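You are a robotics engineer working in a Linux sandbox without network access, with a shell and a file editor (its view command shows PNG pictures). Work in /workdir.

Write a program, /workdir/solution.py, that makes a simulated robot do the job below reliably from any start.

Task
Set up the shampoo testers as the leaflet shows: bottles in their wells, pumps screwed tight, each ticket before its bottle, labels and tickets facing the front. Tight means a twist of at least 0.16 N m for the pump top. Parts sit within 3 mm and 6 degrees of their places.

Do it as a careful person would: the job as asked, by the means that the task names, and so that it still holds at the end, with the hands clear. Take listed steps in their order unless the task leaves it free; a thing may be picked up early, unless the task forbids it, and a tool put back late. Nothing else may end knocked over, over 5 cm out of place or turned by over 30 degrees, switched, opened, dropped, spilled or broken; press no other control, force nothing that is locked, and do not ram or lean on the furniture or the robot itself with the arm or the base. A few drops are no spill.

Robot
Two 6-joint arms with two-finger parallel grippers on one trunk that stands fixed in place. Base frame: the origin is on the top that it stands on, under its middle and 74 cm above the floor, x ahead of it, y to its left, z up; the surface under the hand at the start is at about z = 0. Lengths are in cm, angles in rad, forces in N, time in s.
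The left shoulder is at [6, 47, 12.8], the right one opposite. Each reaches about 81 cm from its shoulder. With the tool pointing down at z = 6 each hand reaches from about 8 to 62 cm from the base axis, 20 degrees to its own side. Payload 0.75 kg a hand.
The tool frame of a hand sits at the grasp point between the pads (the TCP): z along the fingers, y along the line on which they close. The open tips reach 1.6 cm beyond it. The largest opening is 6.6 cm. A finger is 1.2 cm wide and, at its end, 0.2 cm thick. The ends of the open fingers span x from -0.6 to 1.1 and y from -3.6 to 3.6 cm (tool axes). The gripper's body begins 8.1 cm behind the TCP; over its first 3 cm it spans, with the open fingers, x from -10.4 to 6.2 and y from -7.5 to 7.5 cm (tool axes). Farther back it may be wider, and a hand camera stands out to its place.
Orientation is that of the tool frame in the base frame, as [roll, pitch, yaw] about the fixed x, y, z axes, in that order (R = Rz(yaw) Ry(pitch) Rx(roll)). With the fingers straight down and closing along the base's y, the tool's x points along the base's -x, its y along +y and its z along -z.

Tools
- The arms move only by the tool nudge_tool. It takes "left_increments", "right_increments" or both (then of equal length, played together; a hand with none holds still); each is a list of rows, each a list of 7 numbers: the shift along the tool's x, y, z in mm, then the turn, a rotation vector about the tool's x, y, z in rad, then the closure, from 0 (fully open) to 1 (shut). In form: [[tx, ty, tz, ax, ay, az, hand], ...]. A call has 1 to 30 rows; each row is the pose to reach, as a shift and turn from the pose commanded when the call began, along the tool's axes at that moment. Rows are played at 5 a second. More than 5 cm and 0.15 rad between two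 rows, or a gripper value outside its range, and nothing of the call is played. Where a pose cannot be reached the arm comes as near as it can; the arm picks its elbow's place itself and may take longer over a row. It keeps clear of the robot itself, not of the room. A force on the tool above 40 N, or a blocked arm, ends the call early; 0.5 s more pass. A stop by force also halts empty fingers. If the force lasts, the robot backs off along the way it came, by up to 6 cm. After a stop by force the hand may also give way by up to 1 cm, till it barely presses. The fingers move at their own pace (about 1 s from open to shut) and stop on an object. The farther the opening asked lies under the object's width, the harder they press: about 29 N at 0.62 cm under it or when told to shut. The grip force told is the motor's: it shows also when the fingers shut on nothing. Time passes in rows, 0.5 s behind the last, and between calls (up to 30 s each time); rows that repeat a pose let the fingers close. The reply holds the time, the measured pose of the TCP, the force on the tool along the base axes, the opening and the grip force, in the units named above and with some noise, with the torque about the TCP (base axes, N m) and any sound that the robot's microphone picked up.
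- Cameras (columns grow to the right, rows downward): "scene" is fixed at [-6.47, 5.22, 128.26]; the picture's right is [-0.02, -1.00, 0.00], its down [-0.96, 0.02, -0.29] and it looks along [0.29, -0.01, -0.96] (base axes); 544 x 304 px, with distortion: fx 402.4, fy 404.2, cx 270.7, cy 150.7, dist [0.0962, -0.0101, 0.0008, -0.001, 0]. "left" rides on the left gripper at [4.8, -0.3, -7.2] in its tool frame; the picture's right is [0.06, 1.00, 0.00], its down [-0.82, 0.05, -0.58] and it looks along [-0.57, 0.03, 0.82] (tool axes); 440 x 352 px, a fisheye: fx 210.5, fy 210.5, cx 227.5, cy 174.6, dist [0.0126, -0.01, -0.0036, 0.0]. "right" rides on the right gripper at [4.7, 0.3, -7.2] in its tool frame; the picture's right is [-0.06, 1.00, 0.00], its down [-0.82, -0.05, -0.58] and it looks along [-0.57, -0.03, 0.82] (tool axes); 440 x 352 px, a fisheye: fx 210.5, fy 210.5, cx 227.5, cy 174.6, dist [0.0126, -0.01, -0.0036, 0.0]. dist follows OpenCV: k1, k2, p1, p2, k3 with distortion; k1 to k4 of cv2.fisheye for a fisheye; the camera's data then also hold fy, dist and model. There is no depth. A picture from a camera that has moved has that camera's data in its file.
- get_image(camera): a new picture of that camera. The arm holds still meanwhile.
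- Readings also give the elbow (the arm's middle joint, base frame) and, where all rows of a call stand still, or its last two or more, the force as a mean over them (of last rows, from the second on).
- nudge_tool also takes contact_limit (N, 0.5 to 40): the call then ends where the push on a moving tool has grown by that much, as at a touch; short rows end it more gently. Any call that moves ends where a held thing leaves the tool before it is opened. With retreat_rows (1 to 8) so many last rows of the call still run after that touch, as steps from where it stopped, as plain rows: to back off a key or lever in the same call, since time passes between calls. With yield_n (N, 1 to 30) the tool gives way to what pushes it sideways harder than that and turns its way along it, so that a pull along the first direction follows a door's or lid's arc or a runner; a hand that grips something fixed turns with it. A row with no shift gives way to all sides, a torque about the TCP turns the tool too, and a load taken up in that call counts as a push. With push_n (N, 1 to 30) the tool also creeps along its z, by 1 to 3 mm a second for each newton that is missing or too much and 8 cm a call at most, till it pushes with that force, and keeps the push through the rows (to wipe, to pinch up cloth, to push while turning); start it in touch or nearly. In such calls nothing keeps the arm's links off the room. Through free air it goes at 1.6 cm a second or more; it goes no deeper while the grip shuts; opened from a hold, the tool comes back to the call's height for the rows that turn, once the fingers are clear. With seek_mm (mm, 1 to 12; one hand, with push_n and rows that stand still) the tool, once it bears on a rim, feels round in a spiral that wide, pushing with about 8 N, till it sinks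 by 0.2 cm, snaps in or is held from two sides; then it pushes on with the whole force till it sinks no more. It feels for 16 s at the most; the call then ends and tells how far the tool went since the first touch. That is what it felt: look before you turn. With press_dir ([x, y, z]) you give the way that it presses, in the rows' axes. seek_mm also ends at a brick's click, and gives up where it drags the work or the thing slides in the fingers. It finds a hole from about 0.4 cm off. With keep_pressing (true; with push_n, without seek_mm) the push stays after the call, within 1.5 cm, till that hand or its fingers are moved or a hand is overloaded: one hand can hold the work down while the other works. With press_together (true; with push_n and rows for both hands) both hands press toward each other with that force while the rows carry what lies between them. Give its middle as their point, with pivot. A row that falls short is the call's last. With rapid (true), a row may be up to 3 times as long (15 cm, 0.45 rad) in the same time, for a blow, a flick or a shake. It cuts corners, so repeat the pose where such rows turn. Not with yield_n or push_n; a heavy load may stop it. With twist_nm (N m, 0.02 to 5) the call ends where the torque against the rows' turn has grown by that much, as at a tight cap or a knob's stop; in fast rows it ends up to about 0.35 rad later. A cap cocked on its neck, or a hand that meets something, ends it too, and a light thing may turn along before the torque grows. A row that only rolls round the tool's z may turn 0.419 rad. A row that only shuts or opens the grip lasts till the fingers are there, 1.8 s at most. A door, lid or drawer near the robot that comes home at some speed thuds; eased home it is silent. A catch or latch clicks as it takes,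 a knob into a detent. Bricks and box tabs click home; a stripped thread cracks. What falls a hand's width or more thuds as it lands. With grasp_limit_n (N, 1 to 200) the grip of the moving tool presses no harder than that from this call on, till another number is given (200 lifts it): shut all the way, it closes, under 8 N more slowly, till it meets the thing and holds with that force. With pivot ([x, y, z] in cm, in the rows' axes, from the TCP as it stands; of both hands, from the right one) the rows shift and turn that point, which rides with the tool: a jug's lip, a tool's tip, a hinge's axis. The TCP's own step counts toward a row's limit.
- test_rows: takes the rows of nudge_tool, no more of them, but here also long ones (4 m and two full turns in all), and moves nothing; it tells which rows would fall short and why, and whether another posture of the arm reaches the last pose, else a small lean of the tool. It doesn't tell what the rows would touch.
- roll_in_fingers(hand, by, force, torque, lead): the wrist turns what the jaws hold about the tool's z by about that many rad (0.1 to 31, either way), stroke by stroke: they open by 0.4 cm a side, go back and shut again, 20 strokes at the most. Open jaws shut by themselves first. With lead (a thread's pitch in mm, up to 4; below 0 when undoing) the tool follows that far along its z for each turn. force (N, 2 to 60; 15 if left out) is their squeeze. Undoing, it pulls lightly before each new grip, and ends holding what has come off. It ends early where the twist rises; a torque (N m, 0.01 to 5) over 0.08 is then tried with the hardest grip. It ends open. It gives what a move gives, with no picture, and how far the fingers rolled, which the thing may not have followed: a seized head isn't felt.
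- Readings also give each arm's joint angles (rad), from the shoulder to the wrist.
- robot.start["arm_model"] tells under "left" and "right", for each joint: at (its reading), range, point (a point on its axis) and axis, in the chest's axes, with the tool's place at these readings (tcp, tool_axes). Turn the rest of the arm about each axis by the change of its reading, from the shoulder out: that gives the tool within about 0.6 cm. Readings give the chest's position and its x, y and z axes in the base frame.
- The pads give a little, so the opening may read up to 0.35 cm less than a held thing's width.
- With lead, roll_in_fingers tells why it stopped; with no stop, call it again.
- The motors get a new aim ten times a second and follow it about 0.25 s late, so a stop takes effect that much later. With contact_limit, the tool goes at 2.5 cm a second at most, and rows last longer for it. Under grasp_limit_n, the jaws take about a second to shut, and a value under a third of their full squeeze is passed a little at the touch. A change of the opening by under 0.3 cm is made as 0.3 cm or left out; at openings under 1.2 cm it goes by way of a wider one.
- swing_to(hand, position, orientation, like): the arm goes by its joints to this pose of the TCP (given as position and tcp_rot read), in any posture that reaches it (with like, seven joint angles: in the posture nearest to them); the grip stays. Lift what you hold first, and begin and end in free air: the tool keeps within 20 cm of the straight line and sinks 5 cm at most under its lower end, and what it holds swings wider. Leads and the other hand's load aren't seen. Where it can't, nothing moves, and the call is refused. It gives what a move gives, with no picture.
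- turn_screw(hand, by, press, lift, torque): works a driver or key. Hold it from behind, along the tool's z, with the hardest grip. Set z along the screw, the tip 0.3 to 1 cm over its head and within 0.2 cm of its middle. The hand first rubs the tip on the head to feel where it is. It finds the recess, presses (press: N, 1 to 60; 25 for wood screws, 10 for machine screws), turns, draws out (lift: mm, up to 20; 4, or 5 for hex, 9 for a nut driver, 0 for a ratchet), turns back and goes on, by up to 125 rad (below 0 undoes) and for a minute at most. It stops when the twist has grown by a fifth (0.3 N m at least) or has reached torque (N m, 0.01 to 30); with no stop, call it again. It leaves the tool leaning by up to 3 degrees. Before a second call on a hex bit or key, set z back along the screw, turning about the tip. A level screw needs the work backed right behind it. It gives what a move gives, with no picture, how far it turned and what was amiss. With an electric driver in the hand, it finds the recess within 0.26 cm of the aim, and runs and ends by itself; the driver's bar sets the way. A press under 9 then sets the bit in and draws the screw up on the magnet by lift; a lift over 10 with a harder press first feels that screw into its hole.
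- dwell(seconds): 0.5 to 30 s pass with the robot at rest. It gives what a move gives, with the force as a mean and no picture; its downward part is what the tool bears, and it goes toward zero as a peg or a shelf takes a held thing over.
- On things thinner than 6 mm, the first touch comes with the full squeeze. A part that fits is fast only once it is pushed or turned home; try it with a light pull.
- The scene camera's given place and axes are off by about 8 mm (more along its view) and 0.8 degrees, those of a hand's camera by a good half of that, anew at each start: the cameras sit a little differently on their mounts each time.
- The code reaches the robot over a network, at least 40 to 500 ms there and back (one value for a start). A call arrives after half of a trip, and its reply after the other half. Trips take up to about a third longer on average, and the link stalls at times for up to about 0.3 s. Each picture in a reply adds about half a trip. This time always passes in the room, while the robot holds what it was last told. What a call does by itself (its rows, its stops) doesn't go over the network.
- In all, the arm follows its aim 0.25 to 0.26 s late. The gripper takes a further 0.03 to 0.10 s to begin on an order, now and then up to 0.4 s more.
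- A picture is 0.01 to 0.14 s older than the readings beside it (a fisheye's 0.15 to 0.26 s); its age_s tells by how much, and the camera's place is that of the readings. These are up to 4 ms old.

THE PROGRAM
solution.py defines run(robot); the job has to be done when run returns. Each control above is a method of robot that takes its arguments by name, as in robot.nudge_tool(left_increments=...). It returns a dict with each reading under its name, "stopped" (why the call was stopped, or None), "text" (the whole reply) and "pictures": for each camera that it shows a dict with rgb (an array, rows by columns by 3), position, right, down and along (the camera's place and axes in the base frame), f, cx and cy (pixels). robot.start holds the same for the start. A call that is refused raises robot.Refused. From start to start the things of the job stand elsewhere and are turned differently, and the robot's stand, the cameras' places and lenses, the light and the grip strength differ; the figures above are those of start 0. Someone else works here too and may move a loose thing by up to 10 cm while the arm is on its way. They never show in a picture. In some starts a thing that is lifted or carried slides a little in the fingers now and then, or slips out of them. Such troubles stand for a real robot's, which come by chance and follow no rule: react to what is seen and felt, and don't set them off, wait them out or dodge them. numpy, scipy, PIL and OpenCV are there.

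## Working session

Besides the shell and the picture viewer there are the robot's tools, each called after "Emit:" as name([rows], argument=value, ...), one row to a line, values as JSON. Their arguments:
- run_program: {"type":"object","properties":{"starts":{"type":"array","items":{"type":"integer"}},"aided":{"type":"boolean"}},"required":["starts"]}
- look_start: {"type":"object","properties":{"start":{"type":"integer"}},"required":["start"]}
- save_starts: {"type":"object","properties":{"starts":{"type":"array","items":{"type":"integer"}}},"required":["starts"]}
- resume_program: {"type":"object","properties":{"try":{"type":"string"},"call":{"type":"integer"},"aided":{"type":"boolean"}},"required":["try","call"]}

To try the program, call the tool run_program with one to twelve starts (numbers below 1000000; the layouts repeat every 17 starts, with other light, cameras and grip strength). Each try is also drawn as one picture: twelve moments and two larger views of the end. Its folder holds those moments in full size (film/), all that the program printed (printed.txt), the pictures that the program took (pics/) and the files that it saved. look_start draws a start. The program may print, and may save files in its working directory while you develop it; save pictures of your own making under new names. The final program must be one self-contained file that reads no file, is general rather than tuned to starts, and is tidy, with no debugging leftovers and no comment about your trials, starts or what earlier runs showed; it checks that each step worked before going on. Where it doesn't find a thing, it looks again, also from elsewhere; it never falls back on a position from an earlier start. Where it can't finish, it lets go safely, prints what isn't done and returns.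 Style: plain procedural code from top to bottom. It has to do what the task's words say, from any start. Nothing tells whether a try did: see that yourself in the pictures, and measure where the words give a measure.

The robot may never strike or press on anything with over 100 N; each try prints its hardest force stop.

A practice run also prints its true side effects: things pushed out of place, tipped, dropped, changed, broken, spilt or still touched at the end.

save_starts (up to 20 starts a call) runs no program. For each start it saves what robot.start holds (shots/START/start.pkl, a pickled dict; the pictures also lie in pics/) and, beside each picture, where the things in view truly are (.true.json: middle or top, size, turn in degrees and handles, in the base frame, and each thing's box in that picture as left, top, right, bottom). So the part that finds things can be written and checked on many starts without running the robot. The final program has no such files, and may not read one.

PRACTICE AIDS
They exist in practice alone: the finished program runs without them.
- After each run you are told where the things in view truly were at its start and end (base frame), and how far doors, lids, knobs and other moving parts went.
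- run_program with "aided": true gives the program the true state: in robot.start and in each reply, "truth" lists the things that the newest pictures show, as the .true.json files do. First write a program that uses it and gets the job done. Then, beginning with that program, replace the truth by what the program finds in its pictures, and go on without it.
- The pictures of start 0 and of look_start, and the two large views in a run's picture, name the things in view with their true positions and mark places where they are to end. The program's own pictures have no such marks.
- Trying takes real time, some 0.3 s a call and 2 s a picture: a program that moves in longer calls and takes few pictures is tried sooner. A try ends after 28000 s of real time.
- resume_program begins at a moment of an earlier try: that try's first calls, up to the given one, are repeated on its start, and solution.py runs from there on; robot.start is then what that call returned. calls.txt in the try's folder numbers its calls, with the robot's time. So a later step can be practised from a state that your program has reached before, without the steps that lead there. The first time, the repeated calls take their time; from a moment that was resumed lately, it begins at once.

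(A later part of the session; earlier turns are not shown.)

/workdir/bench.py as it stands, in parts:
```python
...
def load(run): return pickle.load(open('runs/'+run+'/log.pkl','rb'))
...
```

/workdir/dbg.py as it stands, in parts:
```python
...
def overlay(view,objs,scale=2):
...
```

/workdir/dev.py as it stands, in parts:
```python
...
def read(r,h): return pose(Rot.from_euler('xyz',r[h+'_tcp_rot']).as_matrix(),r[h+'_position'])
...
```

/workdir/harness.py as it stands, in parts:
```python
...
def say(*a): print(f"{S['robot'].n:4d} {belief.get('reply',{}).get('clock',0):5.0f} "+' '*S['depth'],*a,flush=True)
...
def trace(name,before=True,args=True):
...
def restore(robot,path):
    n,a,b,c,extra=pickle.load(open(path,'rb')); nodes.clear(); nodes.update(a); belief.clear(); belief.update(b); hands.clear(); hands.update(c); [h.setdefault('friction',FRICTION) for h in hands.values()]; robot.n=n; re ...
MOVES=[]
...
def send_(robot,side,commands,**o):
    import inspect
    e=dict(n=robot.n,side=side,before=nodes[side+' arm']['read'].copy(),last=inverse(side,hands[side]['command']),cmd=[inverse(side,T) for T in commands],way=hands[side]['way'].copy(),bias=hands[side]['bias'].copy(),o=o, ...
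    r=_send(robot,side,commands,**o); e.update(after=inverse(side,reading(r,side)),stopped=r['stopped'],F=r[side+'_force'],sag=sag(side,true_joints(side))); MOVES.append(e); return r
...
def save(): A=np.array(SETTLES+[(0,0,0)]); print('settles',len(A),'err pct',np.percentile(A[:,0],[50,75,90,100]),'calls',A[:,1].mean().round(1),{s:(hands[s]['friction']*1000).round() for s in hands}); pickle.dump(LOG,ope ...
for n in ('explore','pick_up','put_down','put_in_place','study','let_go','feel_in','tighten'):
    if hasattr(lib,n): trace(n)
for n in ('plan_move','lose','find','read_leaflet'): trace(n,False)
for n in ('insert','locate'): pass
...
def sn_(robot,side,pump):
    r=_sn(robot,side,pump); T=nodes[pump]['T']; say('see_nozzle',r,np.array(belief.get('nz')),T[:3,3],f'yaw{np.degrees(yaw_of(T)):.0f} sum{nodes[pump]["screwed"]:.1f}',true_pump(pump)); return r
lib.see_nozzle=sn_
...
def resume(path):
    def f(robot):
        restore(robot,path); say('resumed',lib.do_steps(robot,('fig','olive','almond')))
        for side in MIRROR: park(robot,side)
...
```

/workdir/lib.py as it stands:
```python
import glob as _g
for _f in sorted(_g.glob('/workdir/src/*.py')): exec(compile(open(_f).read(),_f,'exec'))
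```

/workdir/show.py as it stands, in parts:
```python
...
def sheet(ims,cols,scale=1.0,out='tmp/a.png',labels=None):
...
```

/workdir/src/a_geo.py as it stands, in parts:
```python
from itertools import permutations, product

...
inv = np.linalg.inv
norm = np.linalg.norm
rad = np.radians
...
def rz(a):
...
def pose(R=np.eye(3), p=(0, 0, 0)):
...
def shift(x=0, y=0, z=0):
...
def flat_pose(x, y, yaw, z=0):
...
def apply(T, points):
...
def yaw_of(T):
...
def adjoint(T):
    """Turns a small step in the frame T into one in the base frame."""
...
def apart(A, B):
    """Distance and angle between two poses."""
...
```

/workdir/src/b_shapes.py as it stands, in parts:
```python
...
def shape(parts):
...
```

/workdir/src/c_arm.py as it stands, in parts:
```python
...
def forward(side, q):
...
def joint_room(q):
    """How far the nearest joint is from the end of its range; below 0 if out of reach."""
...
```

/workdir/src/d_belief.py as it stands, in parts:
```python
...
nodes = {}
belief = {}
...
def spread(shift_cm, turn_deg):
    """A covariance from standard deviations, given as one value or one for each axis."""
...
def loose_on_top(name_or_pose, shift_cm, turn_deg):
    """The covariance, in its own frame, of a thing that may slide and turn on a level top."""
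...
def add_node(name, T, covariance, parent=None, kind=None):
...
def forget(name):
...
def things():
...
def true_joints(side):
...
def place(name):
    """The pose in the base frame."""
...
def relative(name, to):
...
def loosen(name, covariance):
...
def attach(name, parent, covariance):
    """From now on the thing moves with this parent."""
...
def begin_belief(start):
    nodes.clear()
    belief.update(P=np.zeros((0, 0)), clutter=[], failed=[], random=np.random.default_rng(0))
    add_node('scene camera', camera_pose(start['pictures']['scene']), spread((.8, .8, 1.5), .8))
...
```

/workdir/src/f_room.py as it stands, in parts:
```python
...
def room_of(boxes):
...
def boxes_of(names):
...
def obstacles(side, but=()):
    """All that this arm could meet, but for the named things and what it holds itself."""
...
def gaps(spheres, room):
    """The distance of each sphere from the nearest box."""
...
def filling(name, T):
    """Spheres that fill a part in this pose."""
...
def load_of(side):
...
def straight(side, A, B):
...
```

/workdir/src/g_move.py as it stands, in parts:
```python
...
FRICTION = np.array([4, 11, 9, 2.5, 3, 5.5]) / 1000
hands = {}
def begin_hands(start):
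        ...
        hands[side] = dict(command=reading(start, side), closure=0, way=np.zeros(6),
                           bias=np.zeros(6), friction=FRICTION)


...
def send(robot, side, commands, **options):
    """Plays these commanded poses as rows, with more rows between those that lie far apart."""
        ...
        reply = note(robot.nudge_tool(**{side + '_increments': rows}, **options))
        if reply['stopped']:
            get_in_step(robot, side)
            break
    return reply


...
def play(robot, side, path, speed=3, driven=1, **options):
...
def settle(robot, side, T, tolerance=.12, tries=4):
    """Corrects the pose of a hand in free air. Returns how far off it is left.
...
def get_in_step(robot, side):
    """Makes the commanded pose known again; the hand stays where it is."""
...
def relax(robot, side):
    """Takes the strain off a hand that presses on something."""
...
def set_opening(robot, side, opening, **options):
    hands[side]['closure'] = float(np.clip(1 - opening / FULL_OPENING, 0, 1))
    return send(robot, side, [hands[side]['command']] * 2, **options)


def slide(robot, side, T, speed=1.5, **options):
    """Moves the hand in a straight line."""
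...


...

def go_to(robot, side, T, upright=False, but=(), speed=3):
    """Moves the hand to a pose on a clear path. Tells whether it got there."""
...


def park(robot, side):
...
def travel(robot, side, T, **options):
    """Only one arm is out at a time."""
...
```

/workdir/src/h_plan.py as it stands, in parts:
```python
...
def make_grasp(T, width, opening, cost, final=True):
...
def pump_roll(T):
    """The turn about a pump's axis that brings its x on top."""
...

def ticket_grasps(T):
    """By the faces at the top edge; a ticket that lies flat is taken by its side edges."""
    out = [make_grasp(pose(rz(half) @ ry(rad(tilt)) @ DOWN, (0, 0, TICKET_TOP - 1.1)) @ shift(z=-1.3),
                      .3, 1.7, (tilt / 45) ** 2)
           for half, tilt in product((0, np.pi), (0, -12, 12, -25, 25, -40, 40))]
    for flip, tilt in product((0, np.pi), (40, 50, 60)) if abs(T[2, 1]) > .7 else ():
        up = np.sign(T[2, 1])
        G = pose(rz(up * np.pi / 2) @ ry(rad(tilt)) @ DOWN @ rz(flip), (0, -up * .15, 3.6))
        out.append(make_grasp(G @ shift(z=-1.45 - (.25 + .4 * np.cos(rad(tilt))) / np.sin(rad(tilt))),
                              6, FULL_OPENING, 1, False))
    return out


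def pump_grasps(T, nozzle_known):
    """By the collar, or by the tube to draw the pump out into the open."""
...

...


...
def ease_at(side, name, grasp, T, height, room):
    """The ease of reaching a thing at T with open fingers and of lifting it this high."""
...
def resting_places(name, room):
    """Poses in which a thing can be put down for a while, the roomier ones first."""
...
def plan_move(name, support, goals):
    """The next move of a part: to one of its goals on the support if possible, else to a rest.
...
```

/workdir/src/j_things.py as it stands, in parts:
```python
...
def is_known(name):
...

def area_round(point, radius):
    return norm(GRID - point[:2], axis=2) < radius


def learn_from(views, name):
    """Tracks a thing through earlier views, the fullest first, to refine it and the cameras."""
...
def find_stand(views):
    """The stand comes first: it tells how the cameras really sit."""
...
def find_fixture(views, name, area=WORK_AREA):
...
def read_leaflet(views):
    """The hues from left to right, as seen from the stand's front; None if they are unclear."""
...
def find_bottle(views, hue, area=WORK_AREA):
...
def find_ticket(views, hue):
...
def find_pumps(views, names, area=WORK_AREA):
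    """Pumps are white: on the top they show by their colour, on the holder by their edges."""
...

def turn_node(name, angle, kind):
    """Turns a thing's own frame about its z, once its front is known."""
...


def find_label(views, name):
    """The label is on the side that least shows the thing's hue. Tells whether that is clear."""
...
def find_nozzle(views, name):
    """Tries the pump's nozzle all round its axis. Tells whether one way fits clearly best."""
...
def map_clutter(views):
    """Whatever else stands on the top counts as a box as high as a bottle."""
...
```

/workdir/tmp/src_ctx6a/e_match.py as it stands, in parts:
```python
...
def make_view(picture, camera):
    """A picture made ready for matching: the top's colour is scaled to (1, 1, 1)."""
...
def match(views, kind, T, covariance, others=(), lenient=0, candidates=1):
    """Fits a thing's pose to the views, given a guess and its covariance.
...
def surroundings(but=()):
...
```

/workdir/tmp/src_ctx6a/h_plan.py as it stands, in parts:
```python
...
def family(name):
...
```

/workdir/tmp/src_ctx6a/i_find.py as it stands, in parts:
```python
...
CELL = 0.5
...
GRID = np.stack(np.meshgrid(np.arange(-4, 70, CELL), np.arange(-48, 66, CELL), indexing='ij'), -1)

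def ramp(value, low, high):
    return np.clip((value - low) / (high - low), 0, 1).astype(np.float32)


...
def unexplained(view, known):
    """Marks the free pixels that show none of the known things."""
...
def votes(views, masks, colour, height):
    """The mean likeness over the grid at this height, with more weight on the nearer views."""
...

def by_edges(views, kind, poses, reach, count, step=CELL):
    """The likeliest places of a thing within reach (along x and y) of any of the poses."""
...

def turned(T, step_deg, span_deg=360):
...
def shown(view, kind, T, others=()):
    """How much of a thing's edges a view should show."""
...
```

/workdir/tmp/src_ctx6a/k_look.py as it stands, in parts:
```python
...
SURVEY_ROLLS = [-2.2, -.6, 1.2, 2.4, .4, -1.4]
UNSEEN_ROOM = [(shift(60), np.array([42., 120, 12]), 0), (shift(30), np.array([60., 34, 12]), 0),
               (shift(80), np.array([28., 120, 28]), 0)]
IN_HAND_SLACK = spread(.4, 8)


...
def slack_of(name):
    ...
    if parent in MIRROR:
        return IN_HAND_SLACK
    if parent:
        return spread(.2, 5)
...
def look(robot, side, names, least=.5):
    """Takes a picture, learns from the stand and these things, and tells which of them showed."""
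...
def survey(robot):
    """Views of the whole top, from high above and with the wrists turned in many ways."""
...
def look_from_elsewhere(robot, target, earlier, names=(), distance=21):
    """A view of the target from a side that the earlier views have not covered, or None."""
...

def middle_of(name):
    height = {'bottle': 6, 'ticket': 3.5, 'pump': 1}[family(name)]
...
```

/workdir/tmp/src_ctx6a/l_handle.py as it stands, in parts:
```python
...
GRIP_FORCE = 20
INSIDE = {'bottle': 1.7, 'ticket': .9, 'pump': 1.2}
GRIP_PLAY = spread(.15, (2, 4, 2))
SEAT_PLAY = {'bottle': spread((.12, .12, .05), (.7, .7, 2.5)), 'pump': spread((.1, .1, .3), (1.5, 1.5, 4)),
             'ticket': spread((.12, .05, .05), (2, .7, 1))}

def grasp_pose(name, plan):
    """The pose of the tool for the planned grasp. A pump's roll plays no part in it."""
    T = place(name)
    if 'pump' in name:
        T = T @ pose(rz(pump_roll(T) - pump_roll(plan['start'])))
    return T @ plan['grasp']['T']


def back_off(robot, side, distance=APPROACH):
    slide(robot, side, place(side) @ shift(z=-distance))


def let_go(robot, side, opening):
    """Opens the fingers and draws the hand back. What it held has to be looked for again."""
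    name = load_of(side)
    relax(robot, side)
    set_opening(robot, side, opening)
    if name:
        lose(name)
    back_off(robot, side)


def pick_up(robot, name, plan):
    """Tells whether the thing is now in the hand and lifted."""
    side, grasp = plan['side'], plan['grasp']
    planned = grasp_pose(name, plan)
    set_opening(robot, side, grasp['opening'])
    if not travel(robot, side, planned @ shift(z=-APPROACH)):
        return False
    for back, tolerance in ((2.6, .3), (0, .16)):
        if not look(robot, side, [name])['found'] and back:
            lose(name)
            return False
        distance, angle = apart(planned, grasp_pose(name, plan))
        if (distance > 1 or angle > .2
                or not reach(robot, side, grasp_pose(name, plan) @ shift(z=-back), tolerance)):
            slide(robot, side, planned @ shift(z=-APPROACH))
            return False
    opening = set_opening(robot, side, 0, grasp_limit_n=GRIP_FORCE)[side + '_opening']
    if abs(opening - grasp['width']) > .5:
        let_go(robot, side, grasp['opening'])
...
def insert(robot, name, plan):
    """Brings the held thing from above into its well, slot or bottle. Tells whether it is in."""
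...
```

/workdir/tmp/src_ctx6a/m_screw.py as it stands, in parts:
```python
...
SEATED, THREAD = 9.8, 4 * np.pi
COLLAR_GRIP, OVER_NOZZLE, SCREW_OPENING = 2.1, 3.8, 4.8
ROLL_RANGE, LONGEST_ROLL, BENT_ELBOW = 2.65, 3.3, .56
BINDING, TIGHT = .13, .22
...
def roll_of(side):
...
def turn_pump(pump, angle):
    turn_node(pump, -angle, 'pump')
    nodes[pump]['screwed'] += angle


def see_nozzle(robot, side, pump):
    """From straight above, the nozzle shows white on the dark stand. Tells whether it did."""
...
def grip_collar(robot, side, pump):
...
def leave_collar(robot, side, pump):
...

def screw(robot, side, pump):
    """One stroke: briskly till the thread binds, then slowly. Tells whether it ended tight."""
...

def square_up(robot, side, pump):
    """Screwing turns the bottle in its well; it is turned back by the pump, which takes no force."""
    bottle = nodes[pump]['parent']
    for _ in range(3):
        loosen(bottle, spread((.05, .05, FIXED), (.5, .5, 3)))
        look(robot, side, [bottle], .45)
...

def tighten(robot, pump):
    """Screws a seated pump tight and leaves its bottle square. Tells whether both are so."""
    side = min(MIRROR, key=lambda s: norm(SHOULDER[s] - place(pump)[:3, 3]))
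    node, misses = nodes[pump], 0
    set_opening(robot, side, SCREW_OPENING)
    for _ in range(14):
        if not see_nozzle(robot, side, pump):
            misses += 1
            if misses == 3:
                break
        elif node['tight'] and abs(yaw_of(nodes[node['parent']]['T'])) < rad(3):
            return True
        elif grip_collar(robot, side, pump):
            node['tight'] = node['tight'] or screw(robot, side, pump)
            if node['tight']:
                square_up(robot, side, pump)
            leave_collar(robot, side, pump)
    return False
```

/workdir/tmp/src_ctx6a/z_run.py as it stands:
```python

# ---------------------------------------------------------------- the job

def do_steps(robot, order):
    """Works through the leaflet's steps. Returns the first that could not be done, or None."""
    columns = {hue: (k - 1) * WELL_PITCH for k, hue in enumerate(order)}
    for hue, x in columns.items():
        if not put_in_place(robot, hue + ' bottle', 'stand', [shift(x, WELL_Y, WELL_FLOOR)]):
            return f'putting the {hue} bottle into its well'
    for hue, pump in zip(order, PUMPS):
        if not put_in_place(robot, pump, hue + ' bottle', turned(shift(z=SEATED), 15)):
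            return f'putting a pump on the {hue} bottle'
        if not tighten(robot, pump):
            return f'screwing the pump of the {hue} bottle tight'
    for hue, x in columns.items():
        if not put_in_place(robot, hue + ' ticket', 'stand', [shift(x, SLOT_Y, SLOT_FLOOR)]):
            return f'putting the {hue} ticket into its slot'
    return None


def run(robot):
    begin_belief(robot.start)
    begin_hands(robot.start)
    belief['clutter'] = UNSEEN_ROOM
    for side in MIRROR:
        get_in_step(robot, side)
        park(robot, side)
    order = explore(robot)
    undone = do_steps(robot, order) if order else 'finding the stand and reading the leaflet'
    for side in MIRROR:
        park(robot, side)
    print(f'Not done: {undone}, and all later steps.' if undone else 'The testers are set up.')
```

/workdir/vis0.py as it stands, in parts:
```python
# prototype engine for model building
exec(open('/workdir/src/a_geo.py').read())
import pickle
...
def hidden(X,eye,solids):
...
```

```bash
cd /workdir && python - <<'E'
p='src/h_plan.py'; s=open(p).read()
old=s[s.index("def ticket_grasps("):s.index("def pump_grasps(")]
new='''def ticket_grasps(T):
    """By the faces at the top edge; a ticket that lies flat is taken by its side edges."""
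    out, up = [], np.sign(T[2, 1])
    for half, tilt, x in product((0, np.pi), (0, -12, 12, -25, 25, -40, 40), (0, -1.6, 1.6)):
        G = pose(rz(half) @ ry(rad(tilt)) @ DOWN, (x, 0, TICKET_TOP - 1.1))
        out.append(make_grasp(G @ shift(z=-1.3), .3, 1.7, (tilt / 45) ** 2 + abs(x) / 4))
    for half, tilt in product((0, np.pi), rad([40, 50, 60])) if abs(T[2, 1]) > .7 else ():
        G = pose(rz(up * np.pi / 2) @ ry(tilt) @ DOWN @ rz(half), (0, -up * .15, 3.6))
        tip = 1.45 + (.25 + .4 * np.cos(tilt)) / np.sin(tilt)
        out.append(make_grasp(G @ shift(z=-tip), 6, FULL_OPENING, 1, False))
    return out


'''
s=s.replace(old,new)
open(p,'w').write(s)

p='src/i_find.py'; s=open(p).read()
s=s.replace('''def by_edges(''','''def blobs(views, colour, size, count, allowed, known):
    """The likeliest middles, at any height, of a patch of this colour and size."""
    masks, heights = [unexplained(view, known) for view in views], np.arange(.3, 15, .7)
    room, scores = room_of(boxes_of(things())), []
    for z in heights:
        points = np.c_[GRID.reshape(-1, 2), np.tile([z, 0], (GRID[..., 0].size, 1))]
        free = (gaps(points, room) > .2).reshape(GRID.shape[:2])
        scores.append(cv2.GaussianBlur(votes(views, masks, colour, z), (0, 0), size / 3 / CELL)
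                      * free * allowed)
    scores, found = np.array(scores), []
    while len(found) < count and scores.max() > .25:
        k, i, j = np.unravel_index(scores.argmax(), scores.shape)
        found.append(np.r_[GRID[i, j], heights[k]])
        scores[abs(heights - heights[k]) < size] *= ~area_round(found[-1], size)
    return found


def by_edges(''')
s=s.replace('''def ramp(''','''def area_round(point, radius):
    return norm(GRID - point[:2], axis=2) < radius


def ramp(''')
open(p,'w').write(s)

p='src/j_things.py'; s=open(p).read()
s=s.replace('''def area_round(point, radius):
    return norm(GRID - point[:2], axis=2) < radius


''','')
s=s.replace('''def turn_node(''','''def find_fallen(views, name, area):
    """Searches for a part in any pose and at any height, wherever its colour shows."""
    hue, part = name.split()[0], family(name)
    kind, colour, size, bulk = {'bottle': (hue + ' body', hue, 4.5, 4.5),
                                'ticket': (hue + ' card', hue, 4, 2.6),
                                'pump': ('pump axis', 'white', 3, 1.4)}[part]
    similar = {'pump': ('pump', 'holder'), 'almond': ('almond', 'rest')}.get(hue, (hue,))
    known = [thing for thing in surroundings() if thing[0].split()[0] in (*similar, 'leaflet')]
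    room = room_of(boxes_of(things()) + [(shift(z=-50), np.array([99., 99, 50]), 0)])
    tilted = [pose(rx(rad(tilt)) @ ry(rad(roll))) @ shift(z=-bulk) for tilt, roll in
              (product((0, 30, 60, 90), (0, 90)) if part == 'ticket' else product(range(0, 181, 30), [0]))]
    A = adjoint(shift(z=bulk))
    wide, fits = A @ spread(.7, 11) @ A.T, []
    for middle in blobs(views, colour, size, 3, area, known):
        guesses = [shift(*middle) @ T for X in tilted for T in turned(X, 30)]
        guesses = [T for T in guesses if gaps(filling(name, T), room).min() > -2.5]
        near = sorted(views, key=lambda view: -sum(shown(view, kind, T) for T in guesses[::9]))[:4]
        fits += [match(near, kind, T, wide, surroundings()) for T in guesses]
    fits = [match(views, kind, fit['T'], spread(.2, 3), surroundings())
            for fit in sorted(fits, key=lambda fit: -fit['merit'])[:6] if fit['merit'] > 0]
    fit = max(fits, key=lambda fit: fit['merit'], default=dict(quality=0))
    belief['ff'] = fit['quality']
    if fit['quality'] > .45:
        add_node(name, fit['T'], spread(.25, 3), None, kind)


def turn_node(''')
open(p,'w').write(s)
E
grep -n "calls\|^ *[0-9]* " runs/036_start35/calls.txt | head -3; grep -v '^$' runs/036_start35/printed.txt | sed -n '85,125p' | cut -c1-150; ls runs/036_start35 | head -30
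```

```text
1:1 0.8 s swing_to
2:2 3.8 s nudge_tool
3:3 4.6 s swing_to
 227   443   plan_move pump 1 -> <right tilt80 w3.1 c1.5 final> 
 227   443   pick_up pump 1 <right tilt80 w3.1 c1.5 final>
 232   456    look#36 stand:92/82 pump 1:80/96 
 235   459    look#37 stand:94/68 pump 1:82/91~0.2,8 
 240   466    look#38 pump 1:71/61~0.2,2 
 240   466   put_down pump 1 <right tilt80 w3.1 c1.5 final>
 244   476    look#39 pump 1:77/61 fig bott:0/0! est[-9.45 1.57 20.65 yaw67 tilt1] 
 248   480    look#40 pump 1:80/62 fig bott:0/0! est[-9.36 1.63 20.18 yaw68 tilt1] 
 252   485    STOP nudge_tool stopped in row 11 (right hand): the held thing left the tool; the commanded pose is now the measured one
 253   489    lower 3.4 -> True 3.44 Fz -0.6
 255   490    look#41 pump 1:44/18 fig bott:63/39 est[-9.36 1.62 14.11 yaw68 tilt0] 
 261   497    look#42 pump 1:28/14! fig bott:58/39 est[-9.56 1.60 13.64 yaw68 tilt2] 
 263   500   put_down -> False 
 263   500   let_go right 4.60
 265   503    lose pump 1 -> None 
 269   510   look#43 stand:83/166 
 272   515   look#44 stand:69/147 
 276   525   look#45 stand:79/249 
 279   530   look#46 stand:50/163! 
 279   530   find pump 1 -> False 
 282   534   look#47 stand:52/157! 
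 285   542   look#48 stand:81/237 
 286   546   go_to off 0.64 [-0.03 -0.32 -0.55]
 288   547   look#49 stand:77/194 
 292   557   look#50 stand:96/122 
 292   557   find pump 1 -> False 
 333   650   find pump 1 -> False (6s)
 333   650  put_in_place -> False 
Not done: putting a pump on the fig bottle, and all later steps.
VERDICT FAIL 650s 334 calls fb 0.2/0/0 ft 27.1/-140/0! fp 14.9! ob 0.2/0/0 ot 21.2/-140/0! op None! ab 0.2/-1/0 at 30.3/-140/0! ap None!
settles 27 err pct [0.09 0.13 0.16 0.23] calls 1.3 {'left': array([ 5., 10., 13.,  3.,  4.,  4.]), 'right': array([ 6., 12.,  9.,  4.,  2.,  6.])}
calls.txt
cp_133.pkl
cp_167.pkl
cp_198.pkl
cp_227.pkl
cp_73.pkl
film
film.png
log.pkl
moves.pkl
pics
printed.txt
solution.py
```

```bash
cd /workdir && cat > lv.py <<'E'
"""views and things from a run's log"""
import lib,sys
from dbg import *
def view_of(e):
    old=lib.free_pixels,lib.place
    lib.free_pixels=lambda v,c:e['mask']; lib.place=lambda n:e['pose']
    belief.setdefault('reply',{})
    try: return lib.make_view(e['pic'],e['h'])
    finally: lib.free_pixels,lib.place=old
def things_of(e):
    nodes.clear(); belief.update(P=np.zeros((0,0)),clutter=[],failed=[]); k=0
    for kind,T in e['objs']:
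        n=kind.replace('body','bottle').replace('card','ticket')
        if 'pump' in kind: k+=1; n=f'pump {k+3}'
        add_node(n,T,spread(.05,.3),None,kind)
def load_log(run): return pickle.load(open(f'/workdir/runs/{run}/log.pkl','rb'))
E
cat > /tmp/r6.py <<'E'
import sys; sys.path.insert(0,'/workdir')
from lv import *
L=load_log('036_start35')
for idx in ([43,44,45,46],[47,48,49,50]):
    V=[view_of(L[i]) for i in idx]; things_of(L[idx[-1]]); t=time.time()
    find_fallen(V,'pump 1',WORK_AREA&area_round(place('fig bottle')[:3,3],16)); print(belief['ff'],time.time()-t)
    if is_known('pump 1'): print(relative('pump 1','fig bottle'))
sheet([overlay(v,surroundings(),1) for v in V],4,1)
E
python /tmp/r6.py
```

```text
0.5991450556035234 42.904850244522095
[[-0.97  0.24 -0.03 -0.  ]
 [-0.25 -0.96  0.12  0.61]
 [ 0.    0.12  0.99 10.42]
 [ 0.    0.    0.    1.  ]]
0.6377430214465138 38.54573893547058
[[ 0.33 -0.94 -0.01  0.05]
 [ 0.94  0.33  0.13  0.56]
 [-0.12 -0.05  0.99 10.45]
 [ 0.    0.    0.    1.  ]]
```

View /workdir/tmp/a.png

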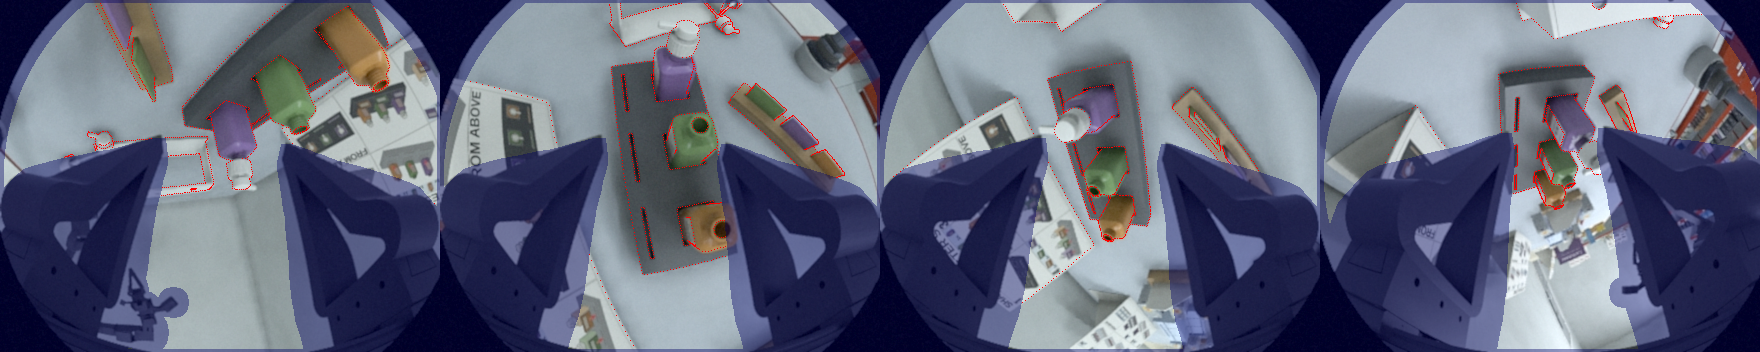

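```bash
cd /workdir && python - <<'E'
p='src/k_look.py'; s=open(p).read()
s=s.replace('''UNSEEN_ROOM = [(shift(60), np.array([42., 120, 12]), 0), (shift(30), np.array([60., 34, 12]), 0),
               (shift(80), np.array([28., 120, 28]), 0)]
IN_HAND_SLACK = spread(.4, 8)
''','''IN_HAND_SLACK = spread((.6, .12, .8), (2.5, 9, 2.5))
FIXTURES = ['stand', 'rest', 'holder', 'leaflet']
COLOURED = [hue + part for part in (' bottle', ' ticket') for hue in HUES]


def unseen_room(height):
    """Boxes that keep the arms above whatever has not been found yet."""
    return [(shift(60), np.array([42., 120, height]), 0), (shift(30), np.array([60., 34, height]), 0),
            (shift(80), np.array([28., 120, 28]), 0)]
''')
s=s.replace('''        return IN_HAND_SLACK
''','''        A = adjoint(inv(nodes[name]['T']))
        return A @ IN_HAND_SLACK @ A.T
''')
old=s[s.index("def middle_of("):]
new='''def views_round(robot, target, count, distance):
    views = []
    for _ in range(count):
        views += filter(None, [look_from_elsewhere(robot, target, views, distance=distance)])
    return views


def views_under_holder(robot):
    return [view for y in (-5, 5) if is_known('holder')
            for view in views_round(robot, apply(place('holder'), [0, y, 2]), 2, 28)]


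def look_closely(robot, name, views):
    """Adds a new view of a part to the views. Tells whether the part showed in it."""
    middle = apply(place(name), [0, 0, {'bottle': 6, 'ticket': 3.5, 'pump': 1}[family(name)]])
    view = look_from_elsewhere(robot, middle, views, [name])
    views += filter(None, [view])
    return bool(view and view['found'])


def study(robot, name, views):
    """Looks at a part from new sides until its front is known. Tells whether it is really there.

    A pump may keep its nozzle hidden."""
    seen, missed, is_pump = 0, 0, 'pump' in name
    while seen < (4 if is_pump else 7) and missed < 3:
        found = look_closely(robot, name, views)
        seen, missed = seen + found, missed + (not found)
        if (seen >= 2 and find_nozzle(views, name)) if is_pump else (seen and find_label(views, name)):
            return True
    if is_pump and seen > missed:
        turn_node(name, pump_roll(place(name)) + np.pi / 2, 'pump axis')
    return is_pump and seen > missed


def find(views, name, area=WORK_AREA):
    """Searches for a thing in the poses that it usually has. Tells whether it is known now."""
    if name == 'stand':
        find_stand(views)
    elif name in FIXTURES:
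        find_fixture(views, name, area)
    elif 'bottle' in name:
        find_bottle(views, name.split()[0], area)
    elif 'ticket' in name and is_known('rest'):
        find_ticket(views, name.split()[0])
    elif 'pump' in name:
        find_pumps(views, [name] + [pump for pump in PUMPS if pump not in nodes and pump != name], area)
    return is_known(name)


def confirm(robot, name, views, finders, area=WORK_AREA):
    """Tries the finders in turn, until the part is seen from close by where one of them has it."""
    for finder in finders:
        if not is_known(name):
            finder(views, name, area)
        if is_known(name) and study(robot, name, views):
            return True
        forget(name)
    return False


def explore(robot):
    """Finds all the things and reads the leaflet. Returns the hues from left to right, or None."""
    views, order = [], None
    for _ in range(3):
        fresh = survey(robot)
        views += fresh
        if is_known('stand'):
            learn_from(fresh, 'stand')
        if is_known('stand') or find(views, 'stand'):
            missing = [name for name in FIXTURES + COLOURED if not (is_known(name) or find(views, name))]
            order = is_known('leaflet') and read_leaflet(views)
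            if order and not missing:
                break
    if not order:
        return None
    views += views_under_holder(robot)
    find(views, PUMPS[0])
    map_clutter(views)
    for name in COLOURED + PUMPS:
        confirm(robot, name, views, [find, find])
    return order


def lose(name):
    """Gives up the belief in a part's pose; only the place round which to search is kept."""
    nodes[name].update(last=place(name)[:3, 3] * [1, 1, 0] + [0, 0, 3], kind=None)


def recheck_fixtures(views):
    """Searches anew for any of the larger things that the views do not show in its place."""
    for name in filter(is_known, FIXTURES[:3]):
        T = place(name)
        fit = match(views, name, T, spread(.15, .5), surroundings([name]))
        if fit['amount'] > 150 and fit['quality'] < (.2 if name == 'holder' else .4):
            forget(name)
            if not find(views, name):
                add_node(name, T, loose_on_top(T, .5, 2), None, name)
            elif name != 'stand' and apart(T, place(name))[1] > np.pi / 2:
                turn_node(name, np.pi, name)


def note_support(name):
    """Notes what a newly found part stands in, if anything."""
    T = place(name)
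    supports = [hue + ' bottle' for hue in HUES] if 'pump' in name else ['stand', 'rest']
    for support in filter(is_known, supports):
        if T[2, 2] > .95 and gaps(np.array([[*T[:3, 3], 0]]), room_of(boxes_of([support])))[0] < .5:
            attach(name, support, spread(.05, .5))


def locate(robot, name):
    """Makes sure that a part's pose is known, searching for it anew if it was lost."""
    if is_known(name):
        return True
    clutter, last = belief['clutter'], nodes.get(name, {}).get('last')
    for attempt in range(3):
        belief['clutter'] = clutter + unseen_room(14.5)[:2]
        if last is None or attempt:
            views, area = survey(robot), WORK_AREA
            learn_from(views, 'stand')
            views += views_under_holder(robot) if 'pump' in name else []
        else:
            views, area = views_round(robot, last, 5, 31), WORK_AREA & area_round(last, 20)
        belief['clutter'] = clutter
        recheck_fixtures(views)
        if views and confirm(robot, name, views, [find_fallen, find], area):
            note_support(name)
            belief['clutter'] = [box for box in clutter if norm((box[0] - place(name))[:2, 3]) > 4]
            return True
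    return False
'''
s=s.replace(old,new)
open(p,'w').write(s)

p='src/l_handle.py'; s=open(p).read()
old=s[s.index("def grasp_pose("):]
new='''def grasp_pose(name, plan):
    """The pose of the tool for the planned grasp. A pump's roll plays no part in it."""
    T = place(name)
    if 'pump' in name:
        T = T @ pose(rz(yaw_of(inv(T) @ plan['start'])))
    return T @ plan['grasp']['T']


def back_off(robot, side, distance=APPROACH):
    slide(robot, side, place(side) @ shift(z=-distance))


def let_go(robot, side, opening):
    """Opens the fingers and draws the hand back. What it held has to be looked for again."""
    name = load_of(side)
    relax(robot, side)
    set_opening(robot, side, opening)
    if name:
        lose(name)
    back_off(robot, side)


def is_held(plan):
    side, width = plan['side'], plan['grasp']['width']
    return not hands[side]['emptied'] and nodes[side + ' arm']['opening'] > max(width - .9, .06)


def close_in(robot, name, plan):
    """Brings the open fingers round the part by sight. Tells whether they got there."""
    side, planned = plan['side'], grasp_pose(name, plan)
    set_opening(robot, side, plan['grasp']['opening'])
    if not travel(robot, side, planned @ shift(z=-APPROACH)):
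        return False
    for back, tolerance, least in ((2.6, .3, .47), (0, .16, .33)):
        if not look(robot, side, [name], least)['found']:
            lose(name)
        distance, angle = apart(planned, grasp_pose(name, plan))
        if (not is_known(name) or distance > 1 or angle > .2
                or not reach(robot, side, grasp_pose(name, plan) @ shift(z=-back), tolerance)):
            slide(robot, side, planned @ shift(z=-APPROACH))
            return False
    return True


def pick_up(robot, name, plan):
    """Tells whether the part is now in the hand and lifted."""
    side, grasp = plan['side'], plan['grasp']
    if not close_in(robot, name, plan):
        return False
    opening = set_opening(robot, side, 0, grasp_limit_n=GRIP_FORCE)[side + '_opening']
    A = adjoint(inv(relative(name, side)))
    attach(name, side, A @ GRIP_PLAY @ A.T)
    if abs(opening - grasp['width']) < .5 and is_held(plan):
        slide(robot, side, shift(z=LIFT[family(name)]) @ place(side))
        if is_held(plan):
            look(robot, side, [name], .4)
            return True
    let_go(robot, side, grasp['opening'])
    return False


def tool_over(name, plan, height):
    """The pose of the tool that holds the part this high over its next place.

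    A pump keeps the planned roll of the hand, and on the top it levels itself."""
    T = shift(z=height) @ place(plan['support']) @ plan['to']
    if 'pump' in name:
        if not plan['support']:
            return T @ plan['grasp']['T']
        T = T @ pose(rz(yaw_of(plan['grasp']['T'] @ nodes[name]['T'])))
    return T @ inv(nodes[name]['T'])


def height_over(name, plan):
    return (place(name) - place(plan['support']) @ plan['to'])[2, 3]


def line_up(robot, name, plan, height):
    """Corrects the pose of the held part over its place. Tells whether it could do so by sight."""
    side, names = plan['side'], [name] + [plan['support']] * bool(plan['support'])
    unseen = {name} if 'pump' in name else set(names)
    for attempt in range(3):
        if is_held(plan) and (unseen or attempt < 2):
            loosen(name, spread(.05, 1))
            unseen -= set(look(robot, side, names, .4)['found'])
            reach(robot, side, tool_over(name, plan, height + 1.5 * bool(unseen)), .1)
    return is_held(plan) and not unseen


def lower(robot, name, plan, height):
    """Lowers the held part, aiming a little deeper. Tells whether it has come down that far."""
    if is_held(plan):
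        slide(robot, plan['side'], tool_over(name, plan, height - .4), .7)
    return is_held(plan) and height_over(name, plan) < height + .45


def feel_in(robot, side):
    """Lets the held part feel for its hole while pressing lightly downwards."""
    relax(robot, side)
    down = place(side)[:3, :3].T @ [0, 0, -1]
    send(robot, side, [hands[side]['command']] * 3, push_n=6, seek_mm=3, press_dir=down.tolist())
    get_in_step(robot, side)


def insert(robot, name, plan):
    """Brings the held part from above into its well, slot or bottle. Tells whether it is in."""
    side, kind = plan['side'], family(name)
    for attempt in range(3):
        if not line_up(robot, name, plan, ENTRY[kind] - .4):
            break
        if kind != 'pump' or lower(robot, name, plan, 3.4) and line_up(robot, name, plan, 3):
            if not lower(robot, name, plan, INSIDE[kind]) and attempt and is_held(plan):
                feel_in(robot, side)
            if is_held(plan) and height_over(name, plan) < INSIDE[kind] + .45:
                return True
        if is_held(plan):
            slide(robot, side, tool_over(name, plan, ENTRY[kind]), 1)
    return False


def put_down(robot, name, plan):
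    """Carries the held part to its next place and lets go. Tells whether that went through."""
    side, kind, support = plan['side'], family(name), plan['support']
    upright = kind == 'bottle' and place(name)[2, 2] > .9
    if not any(is_held(plan) and travel(robot, side, tool_over(name, plan, height), upright=upright)
               for height in ((ENTRY[kind] + 2, ENTRY[kind]) if support else (LIFT[kind],))):
        return False
    if not (insert(robot, name, plan) if support else
            kind == 'pump' or line_up(robot, name, plan, LIFT[kind] - .4)):
        return False
    lower(robot, name, plan, 0)
    relax(robot, side)
    set_opening(robot, side, plan['grasp']['opening'])
    T = plan['to']
    if kind == 'pump' and support:
        T = flat_pose(0, 0, yaw_of(relative(name, support)), T[2, 3] + .25)
    add_node(name, T, SEAT_PLAY[kind], support, nodes[name]['kind'])
    back_off(robot, side)
    seen = look(robot, side, [name], .45)['found']
    if not seen and not look_closely(robot, name, []):
        lose(name)
    elif nodes[name]['kind'] == 'pump axis' and not study(robot, name, []):
        lose(name)
    return True


def put_aside(robot, name, plan):
    """Puts the held part down wherever the arm can. Tells whether it did."""
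    side, support = plan['side'], 'rest' if 'ticket' in name else None
    grasp, room = dict(plan['grasp'], T=inv(nodes[name]['T'])), obstacles(side)
    places = (X for X in resting_places(name, room) if ease_at(side, name, grasp, X, 3.6, room) > .3)
    return any(put_down(robot, name, dict(plan, grasp=grasp, support=support, to=inv(place(support)) @ X))
               for X in islice(places, 3))


def move(robot, name, plan):
    """One planned move. If the part cannot be put down as planned, it goes back or aside."""
    side, grasp = plan['side'], plan['grasp']
    back = dict(plan, support=nodes[name]['parent'], to=nodes[name]['T'])
    if not pick_up(robot, name, plan):
        belief['failed'].append((side, plan['start'] @ grasp['T']))
    elif not put_down(robot, name, plan):
        if is_held(plan):
            belief['failed'].append((side, place(plan['support']) @ plan['to'] @ grasp['T']))
        if is_held(plan) and (put_down(robot, name, back) or put_aside(robot, name, plan)):
            recheck_fixtures(views_round(robot, place('stand')[:3, 3], 3, 33))
        else:
            let_go(robot, side, grasp['opening'])


def is_in_place(name, support, goal):
    if nodes[name]['parent'] != support:
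        return False
    T = nodes[name]['T']
    if 'pump' in name:
        return norm(T[:2, 3]) < .9 and T[2, 3] < goal[2, 3] + 1.3 and T[2, 2] > .97
    distance, angle = apart(T, goal)
    return distance < .5 and angle < rad(8)


def put_in_place(robot, name, support, goals):
    """Brings a part to one of the goals, given in the frame of its support. Tells whether it did."""
    for _ in range(10):
        if not locate(robot, name):
            return False
        if is_in_place(name, support, goals[0]):
            return True
        on_other_bottle = 'pump' in name and nodes[name]['parent'] not in (None, support)
        plan = not on_other_bottle and plan_move(name, support, goals)
        if not plan:
            return False
        move(robot, name, plan)
    return is_known(name) and is_in_place(name, support, goals[0])
'''
s=s.replace(old,new)
open(p,'w').write(s)

p='src/a_geo.py'; s=open(p).read()
s=s.replace("import permutations, product","import islice, permutations, product, takewhile")
open(p,'w').write(s)

p='src/g_move.py'; s=open(p).read()
s=s.replace("friction=FRICTION)","friction=FRICTION, emptied=False)")
s=s.replace('''        if reply['stopped']:
            get_in_step(robot, side)
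''','''        if reply['stopped']:
            hand['emptied'] |= 'left the tool' in reply['stopped']
            get_in_step(robot, side)
''')
s=s.replace('''    hands[side]['closure'] = float(np.clip(1 - opening / FULL_OPENING, 0, 1))
''','''    hands[side].update(closure=float(np.clip(1 - opening / FULL_OPENING, 0, 1)), emptied=False)
''')
old=s[s.index("def slide("):s.index("def go_to(")]
new='''def slide(robot, side, T, speed=1.5):
    """Moves the hand in a straight line, as far as the joints allow."""
    now = true_joints(side)
    path = straight(side, forward(side, now), T @ inv(nodes[side]['T']))[1:]
    allowed = takewhile(lambda q: joint_room(q) > -.13 and abs(q - now).max() < 2, path)
    play(robot, side, [now, now, *allowed], speed)


def reach(robot, side, T, tolerance):
    """Moves the hand a short way and corrects its pose. Tells whether nothing was in the way."""
    slide(robot, side, T, 1)
    if apart(place(side), T)[0] < 1.3 and settle(robot, side, T, tolerance, 5) < .5:
        return True
    get_in_step(robot, side)
    return False


'''
s=s.replace(old,new)
open(p,'w').write(s)

p='src/d_belief.py'; s=open(p).read()
s=s.replace("clutter=[], failed=[], random=np.random.default_rng(0))","clutter=[], failed=[], screwed={}, tight=set(),\n                  random=np.random.default_rng(0))")
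open(p,'w').write(s)

p='src/m_screw.py'; s=open(p).read()
s=s.replace('''    nodes[pump]['screwed'] += angle
''','''    bottle = nodes[pump]['parent']
    belief['screwed'][bottle] = belief['screwed'].get(bottle, 0) + angle
''')
old=s[s.index("def screw("):s.index("def square_up(")]
new='''def centre_pump(robot, side, pump):
    """A gripped pump that stands cocked on the neck is brought over its middle and down."""
    bottle = nodes[pump]['parent']
    miss = apply(place(bottle), [0, 0, SEATED]) - place(pump)[:3, 3]
    if norm(miss[:2]) > .3 and miss[2] < -.3:
        slide(robot, side, shift(*miss[:2], .1) @ place(side), .5)
        slide(robot, side, shift(z=miss[2] - .3) @ place(side), .5)
        feel_in(robot, side)
        T = flat_pose(0, 0, yaw_of(nodes[pump]['T']), SEATED + .15)
        add_node(pump, T, SEAT_PLAY['pump'], bottle, 'pump')


def screw(robot, side, pump):
    """One stroke: briskly till the thread binds, then slowly. Tells whether it ended tight."""
    start = roll_of(side)
    tight = (roll_hand(robot, side, min(ROLL_RANGE - .2 - start, LONGEST_ROLL), 4.2, BINDING)
             and roll_hand(robot, side, np.clip(ROLL_RANGE - roll_of(side), 0, 1.2), 1.5, TIGHT)
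             and belief['screwed'][nodes[pump]['parent']] + roll_of(side) - start > THREAD - 1.5)
    if tight:
        roll_hand(robot, side, min(ROLL_RANGE + .1 - roll_of(side), .25), .8, 1.5 * TIGHT)
    turn_pump(pump, roll_of(side) - start)
    return tight


'''
s=s.replace(old,new)
old=s[s.index("def tighten("):]
new='''def tighten(robot, pump):
    """Screws a seated pump tight and leaves its bottle square. Tells whether both are so."""
    side = min(MIRROR, key=lambda s: norm(SHOULDER[s] - place(pump)[:3, 3]))
    bottle, misses = nodes[pump]['parent'], 0
    set_opening(robot, side, SCREW_OPENING)
    for _ in range(14):
        if not see_nozzle(robot, side, pump):
            misses += 1
            if misses == 3:
                break
        elif bottle in belief['tight'] and abs(yaw_of(nodes[bottle]['T'])) < rad(3):
            return True
        elif grip_collar(robot, side, pump):
            centre_pump(robot, side, pump)
            if bottle in belief['tight'] or screw(robot, side, pump):
                belief['tight'].add(bottle)
                square_up(robot, side, pump)
            leave_collar(robot, side, pump)
    lose(pump)
    return False
'''
s=s.replace(old,new)
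open(p,'w').write(s)

open('src/z_run.py','w').write('''

# ---------------------------------------------------------------- the job

def free_pumps(robot, columns):
    """While the wells are empty, pumps that lie awkwardly are laid in the open."""
    for pump, x in zip(PUMPS, columns.values()):
        for _ in range(3):
            goals = turned(shift(x, WELL_Y, WELL_FLOOR + SEATED), 15)
            plan = locate(robot, pump) and plan_move(pump, 'stand', goals)
            if not plan or plan['final']:
                break
            move(robot, pump, plan)


def fit_pump(robot, bottle):
    """Puts a pump on the bottle, unless it has one. Returns that pump, or None."""
    def rank(pump):
        parent = nodes.get(pump, {}).get('parent')
        return (parent != bottle) + (parent not in (None, bottle))

    for pump in sorted(PUMPS, key=rank):
        if put_in_place(robot, pump, bottle, turned(shift(z=SEATED), 15)):
            return pump
    return None


def do_steps(robot, columns):
    """Works through the leaflet's steps. Returns the first that could not be done, or None."""
    for hue, x in columns.items():
        if not put_in_place(robot, hue + ' bottle', 'stand', [shift(x, WELL_Y, WELL_FLOOR)]):
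            return f'putting the {hue} bottle into its well'
    for hue in columns:
        pump = fit_pump(robot, hue + ' bottle')
        if not pump:
            return f'putting a pump on the {hue} bottle'
        if not tighten(robot, pump):
            return f'screwing the pump of the {hue} bottle tight'
    for hue, x in columns.items():
        if not put_in_place(robot, hue + ' ticket', 'stand', [shift(x, SLOT_Y, SLOT_FLOOR)]):
            return f'putting the {hue} ticket into its slot'
    return None


def inspect(robot):
    """Looks at the bottles and tickets once more; one that does not show counts as lost."""
    for name in filter(is_known, COLOURED):
        views = []
        loosen(name, spread(.05, 1))
        if not any(look_closely(robot, name, views) for _ in range(3)):
            lose(name)


def set_up_testers(robot):
    """Does the job, checks it and mends what is amiss. Returns what is left undone, or None."""
    for side in MIRROR:
        get_in_step(robot, side)
        park(robot, side)
    order = explore(robot)
    if not order:
        return 'finding the stand and reading the leaflet'
    columns = {hue: (k - 1) * WELL_PITCH for k, hue in enumerate(order)}
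    free_pumps(robot, columns)
    undone = do_steps(robot, columns)
    for _ in range(2):
        inspect(robot)
        undone = do_steps(robot, columns)
        if not undone:
            break
    return undone


def run(robot):
    begin_belief(robot.start)
    begin_hands(robot.start)
    belief['clutter'] = unseen_room(12)
    undone = set_up_testers(robot)
    for side in MIRROR:
        park(robot, side)
    print(f'Not done: {undone}, and all later steps.' if undone else 'The testers are set up.')
''')

p='harness.py'; s=open(p).read()
s=s.replace('''sum{nodes[pump]["screwed"]:.1f}''','''sum{belief["screwed"].get(nodes[pump]["parent"],0):.1f}''')
s=s.replace("('explore','pick_up','put_down','put_in_place','study','let_go','feel_in','tighten')","('explore','pick_up','put_down','put_in_place','study','let_go','feel_in','tighten','put_aside','inspect','free_pumps')")
s=s.replace("for n in ('plan_move','lose','find','read_leaflet'): trace(n,False)","for n in ('plan_move','lose','find','read_leaflet','recheck_fixtures'): trace(n,False)\n_ff=lib.find_fallen\ndef ff_(views,name,area):\n    t=time.process_time(); _ff(views,name,area); say('find_fallen',name,is_known(name),f\"{belief['ff']:.2f}\",*([place(name)[:3,3],place(name)[:3,2]] if is_known(name) else []),f'({time.process_time()-t:.0f}s)')\nlib.find_fallen=ff_")
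s=s.replace("[h.setdefault('friction',FRICTION) for h in hands.values()];","[h.setdefault('emptied',False) for h in hands.values()]; [belief.setdefault(k,v) for k,v in dict(failed=[],screwed={},tight=set()).items()];")
s=s.replace("lib.do_steps(robot,('fig','olive','almond'))","lib.do_steps(robot,dict(fig=-9.5,olive=0,almond=9.5))")
s=s.replace("    import inspect\n","    import inspect as insp\n").replace("inspect.stack()","insp.stack()")
open(p,'w').write(s)
E
python -c "import harness" && python -m pyflakes --version 2>/dev/null; cat src/*.py > /tmp/all.py; python -m pyflakes /tmp/all.py 2>/dev/null | head; grep -n "UNSEEN_ROOM\|middle_of\|seat(" src/*.py
```

```text
(no output)
```

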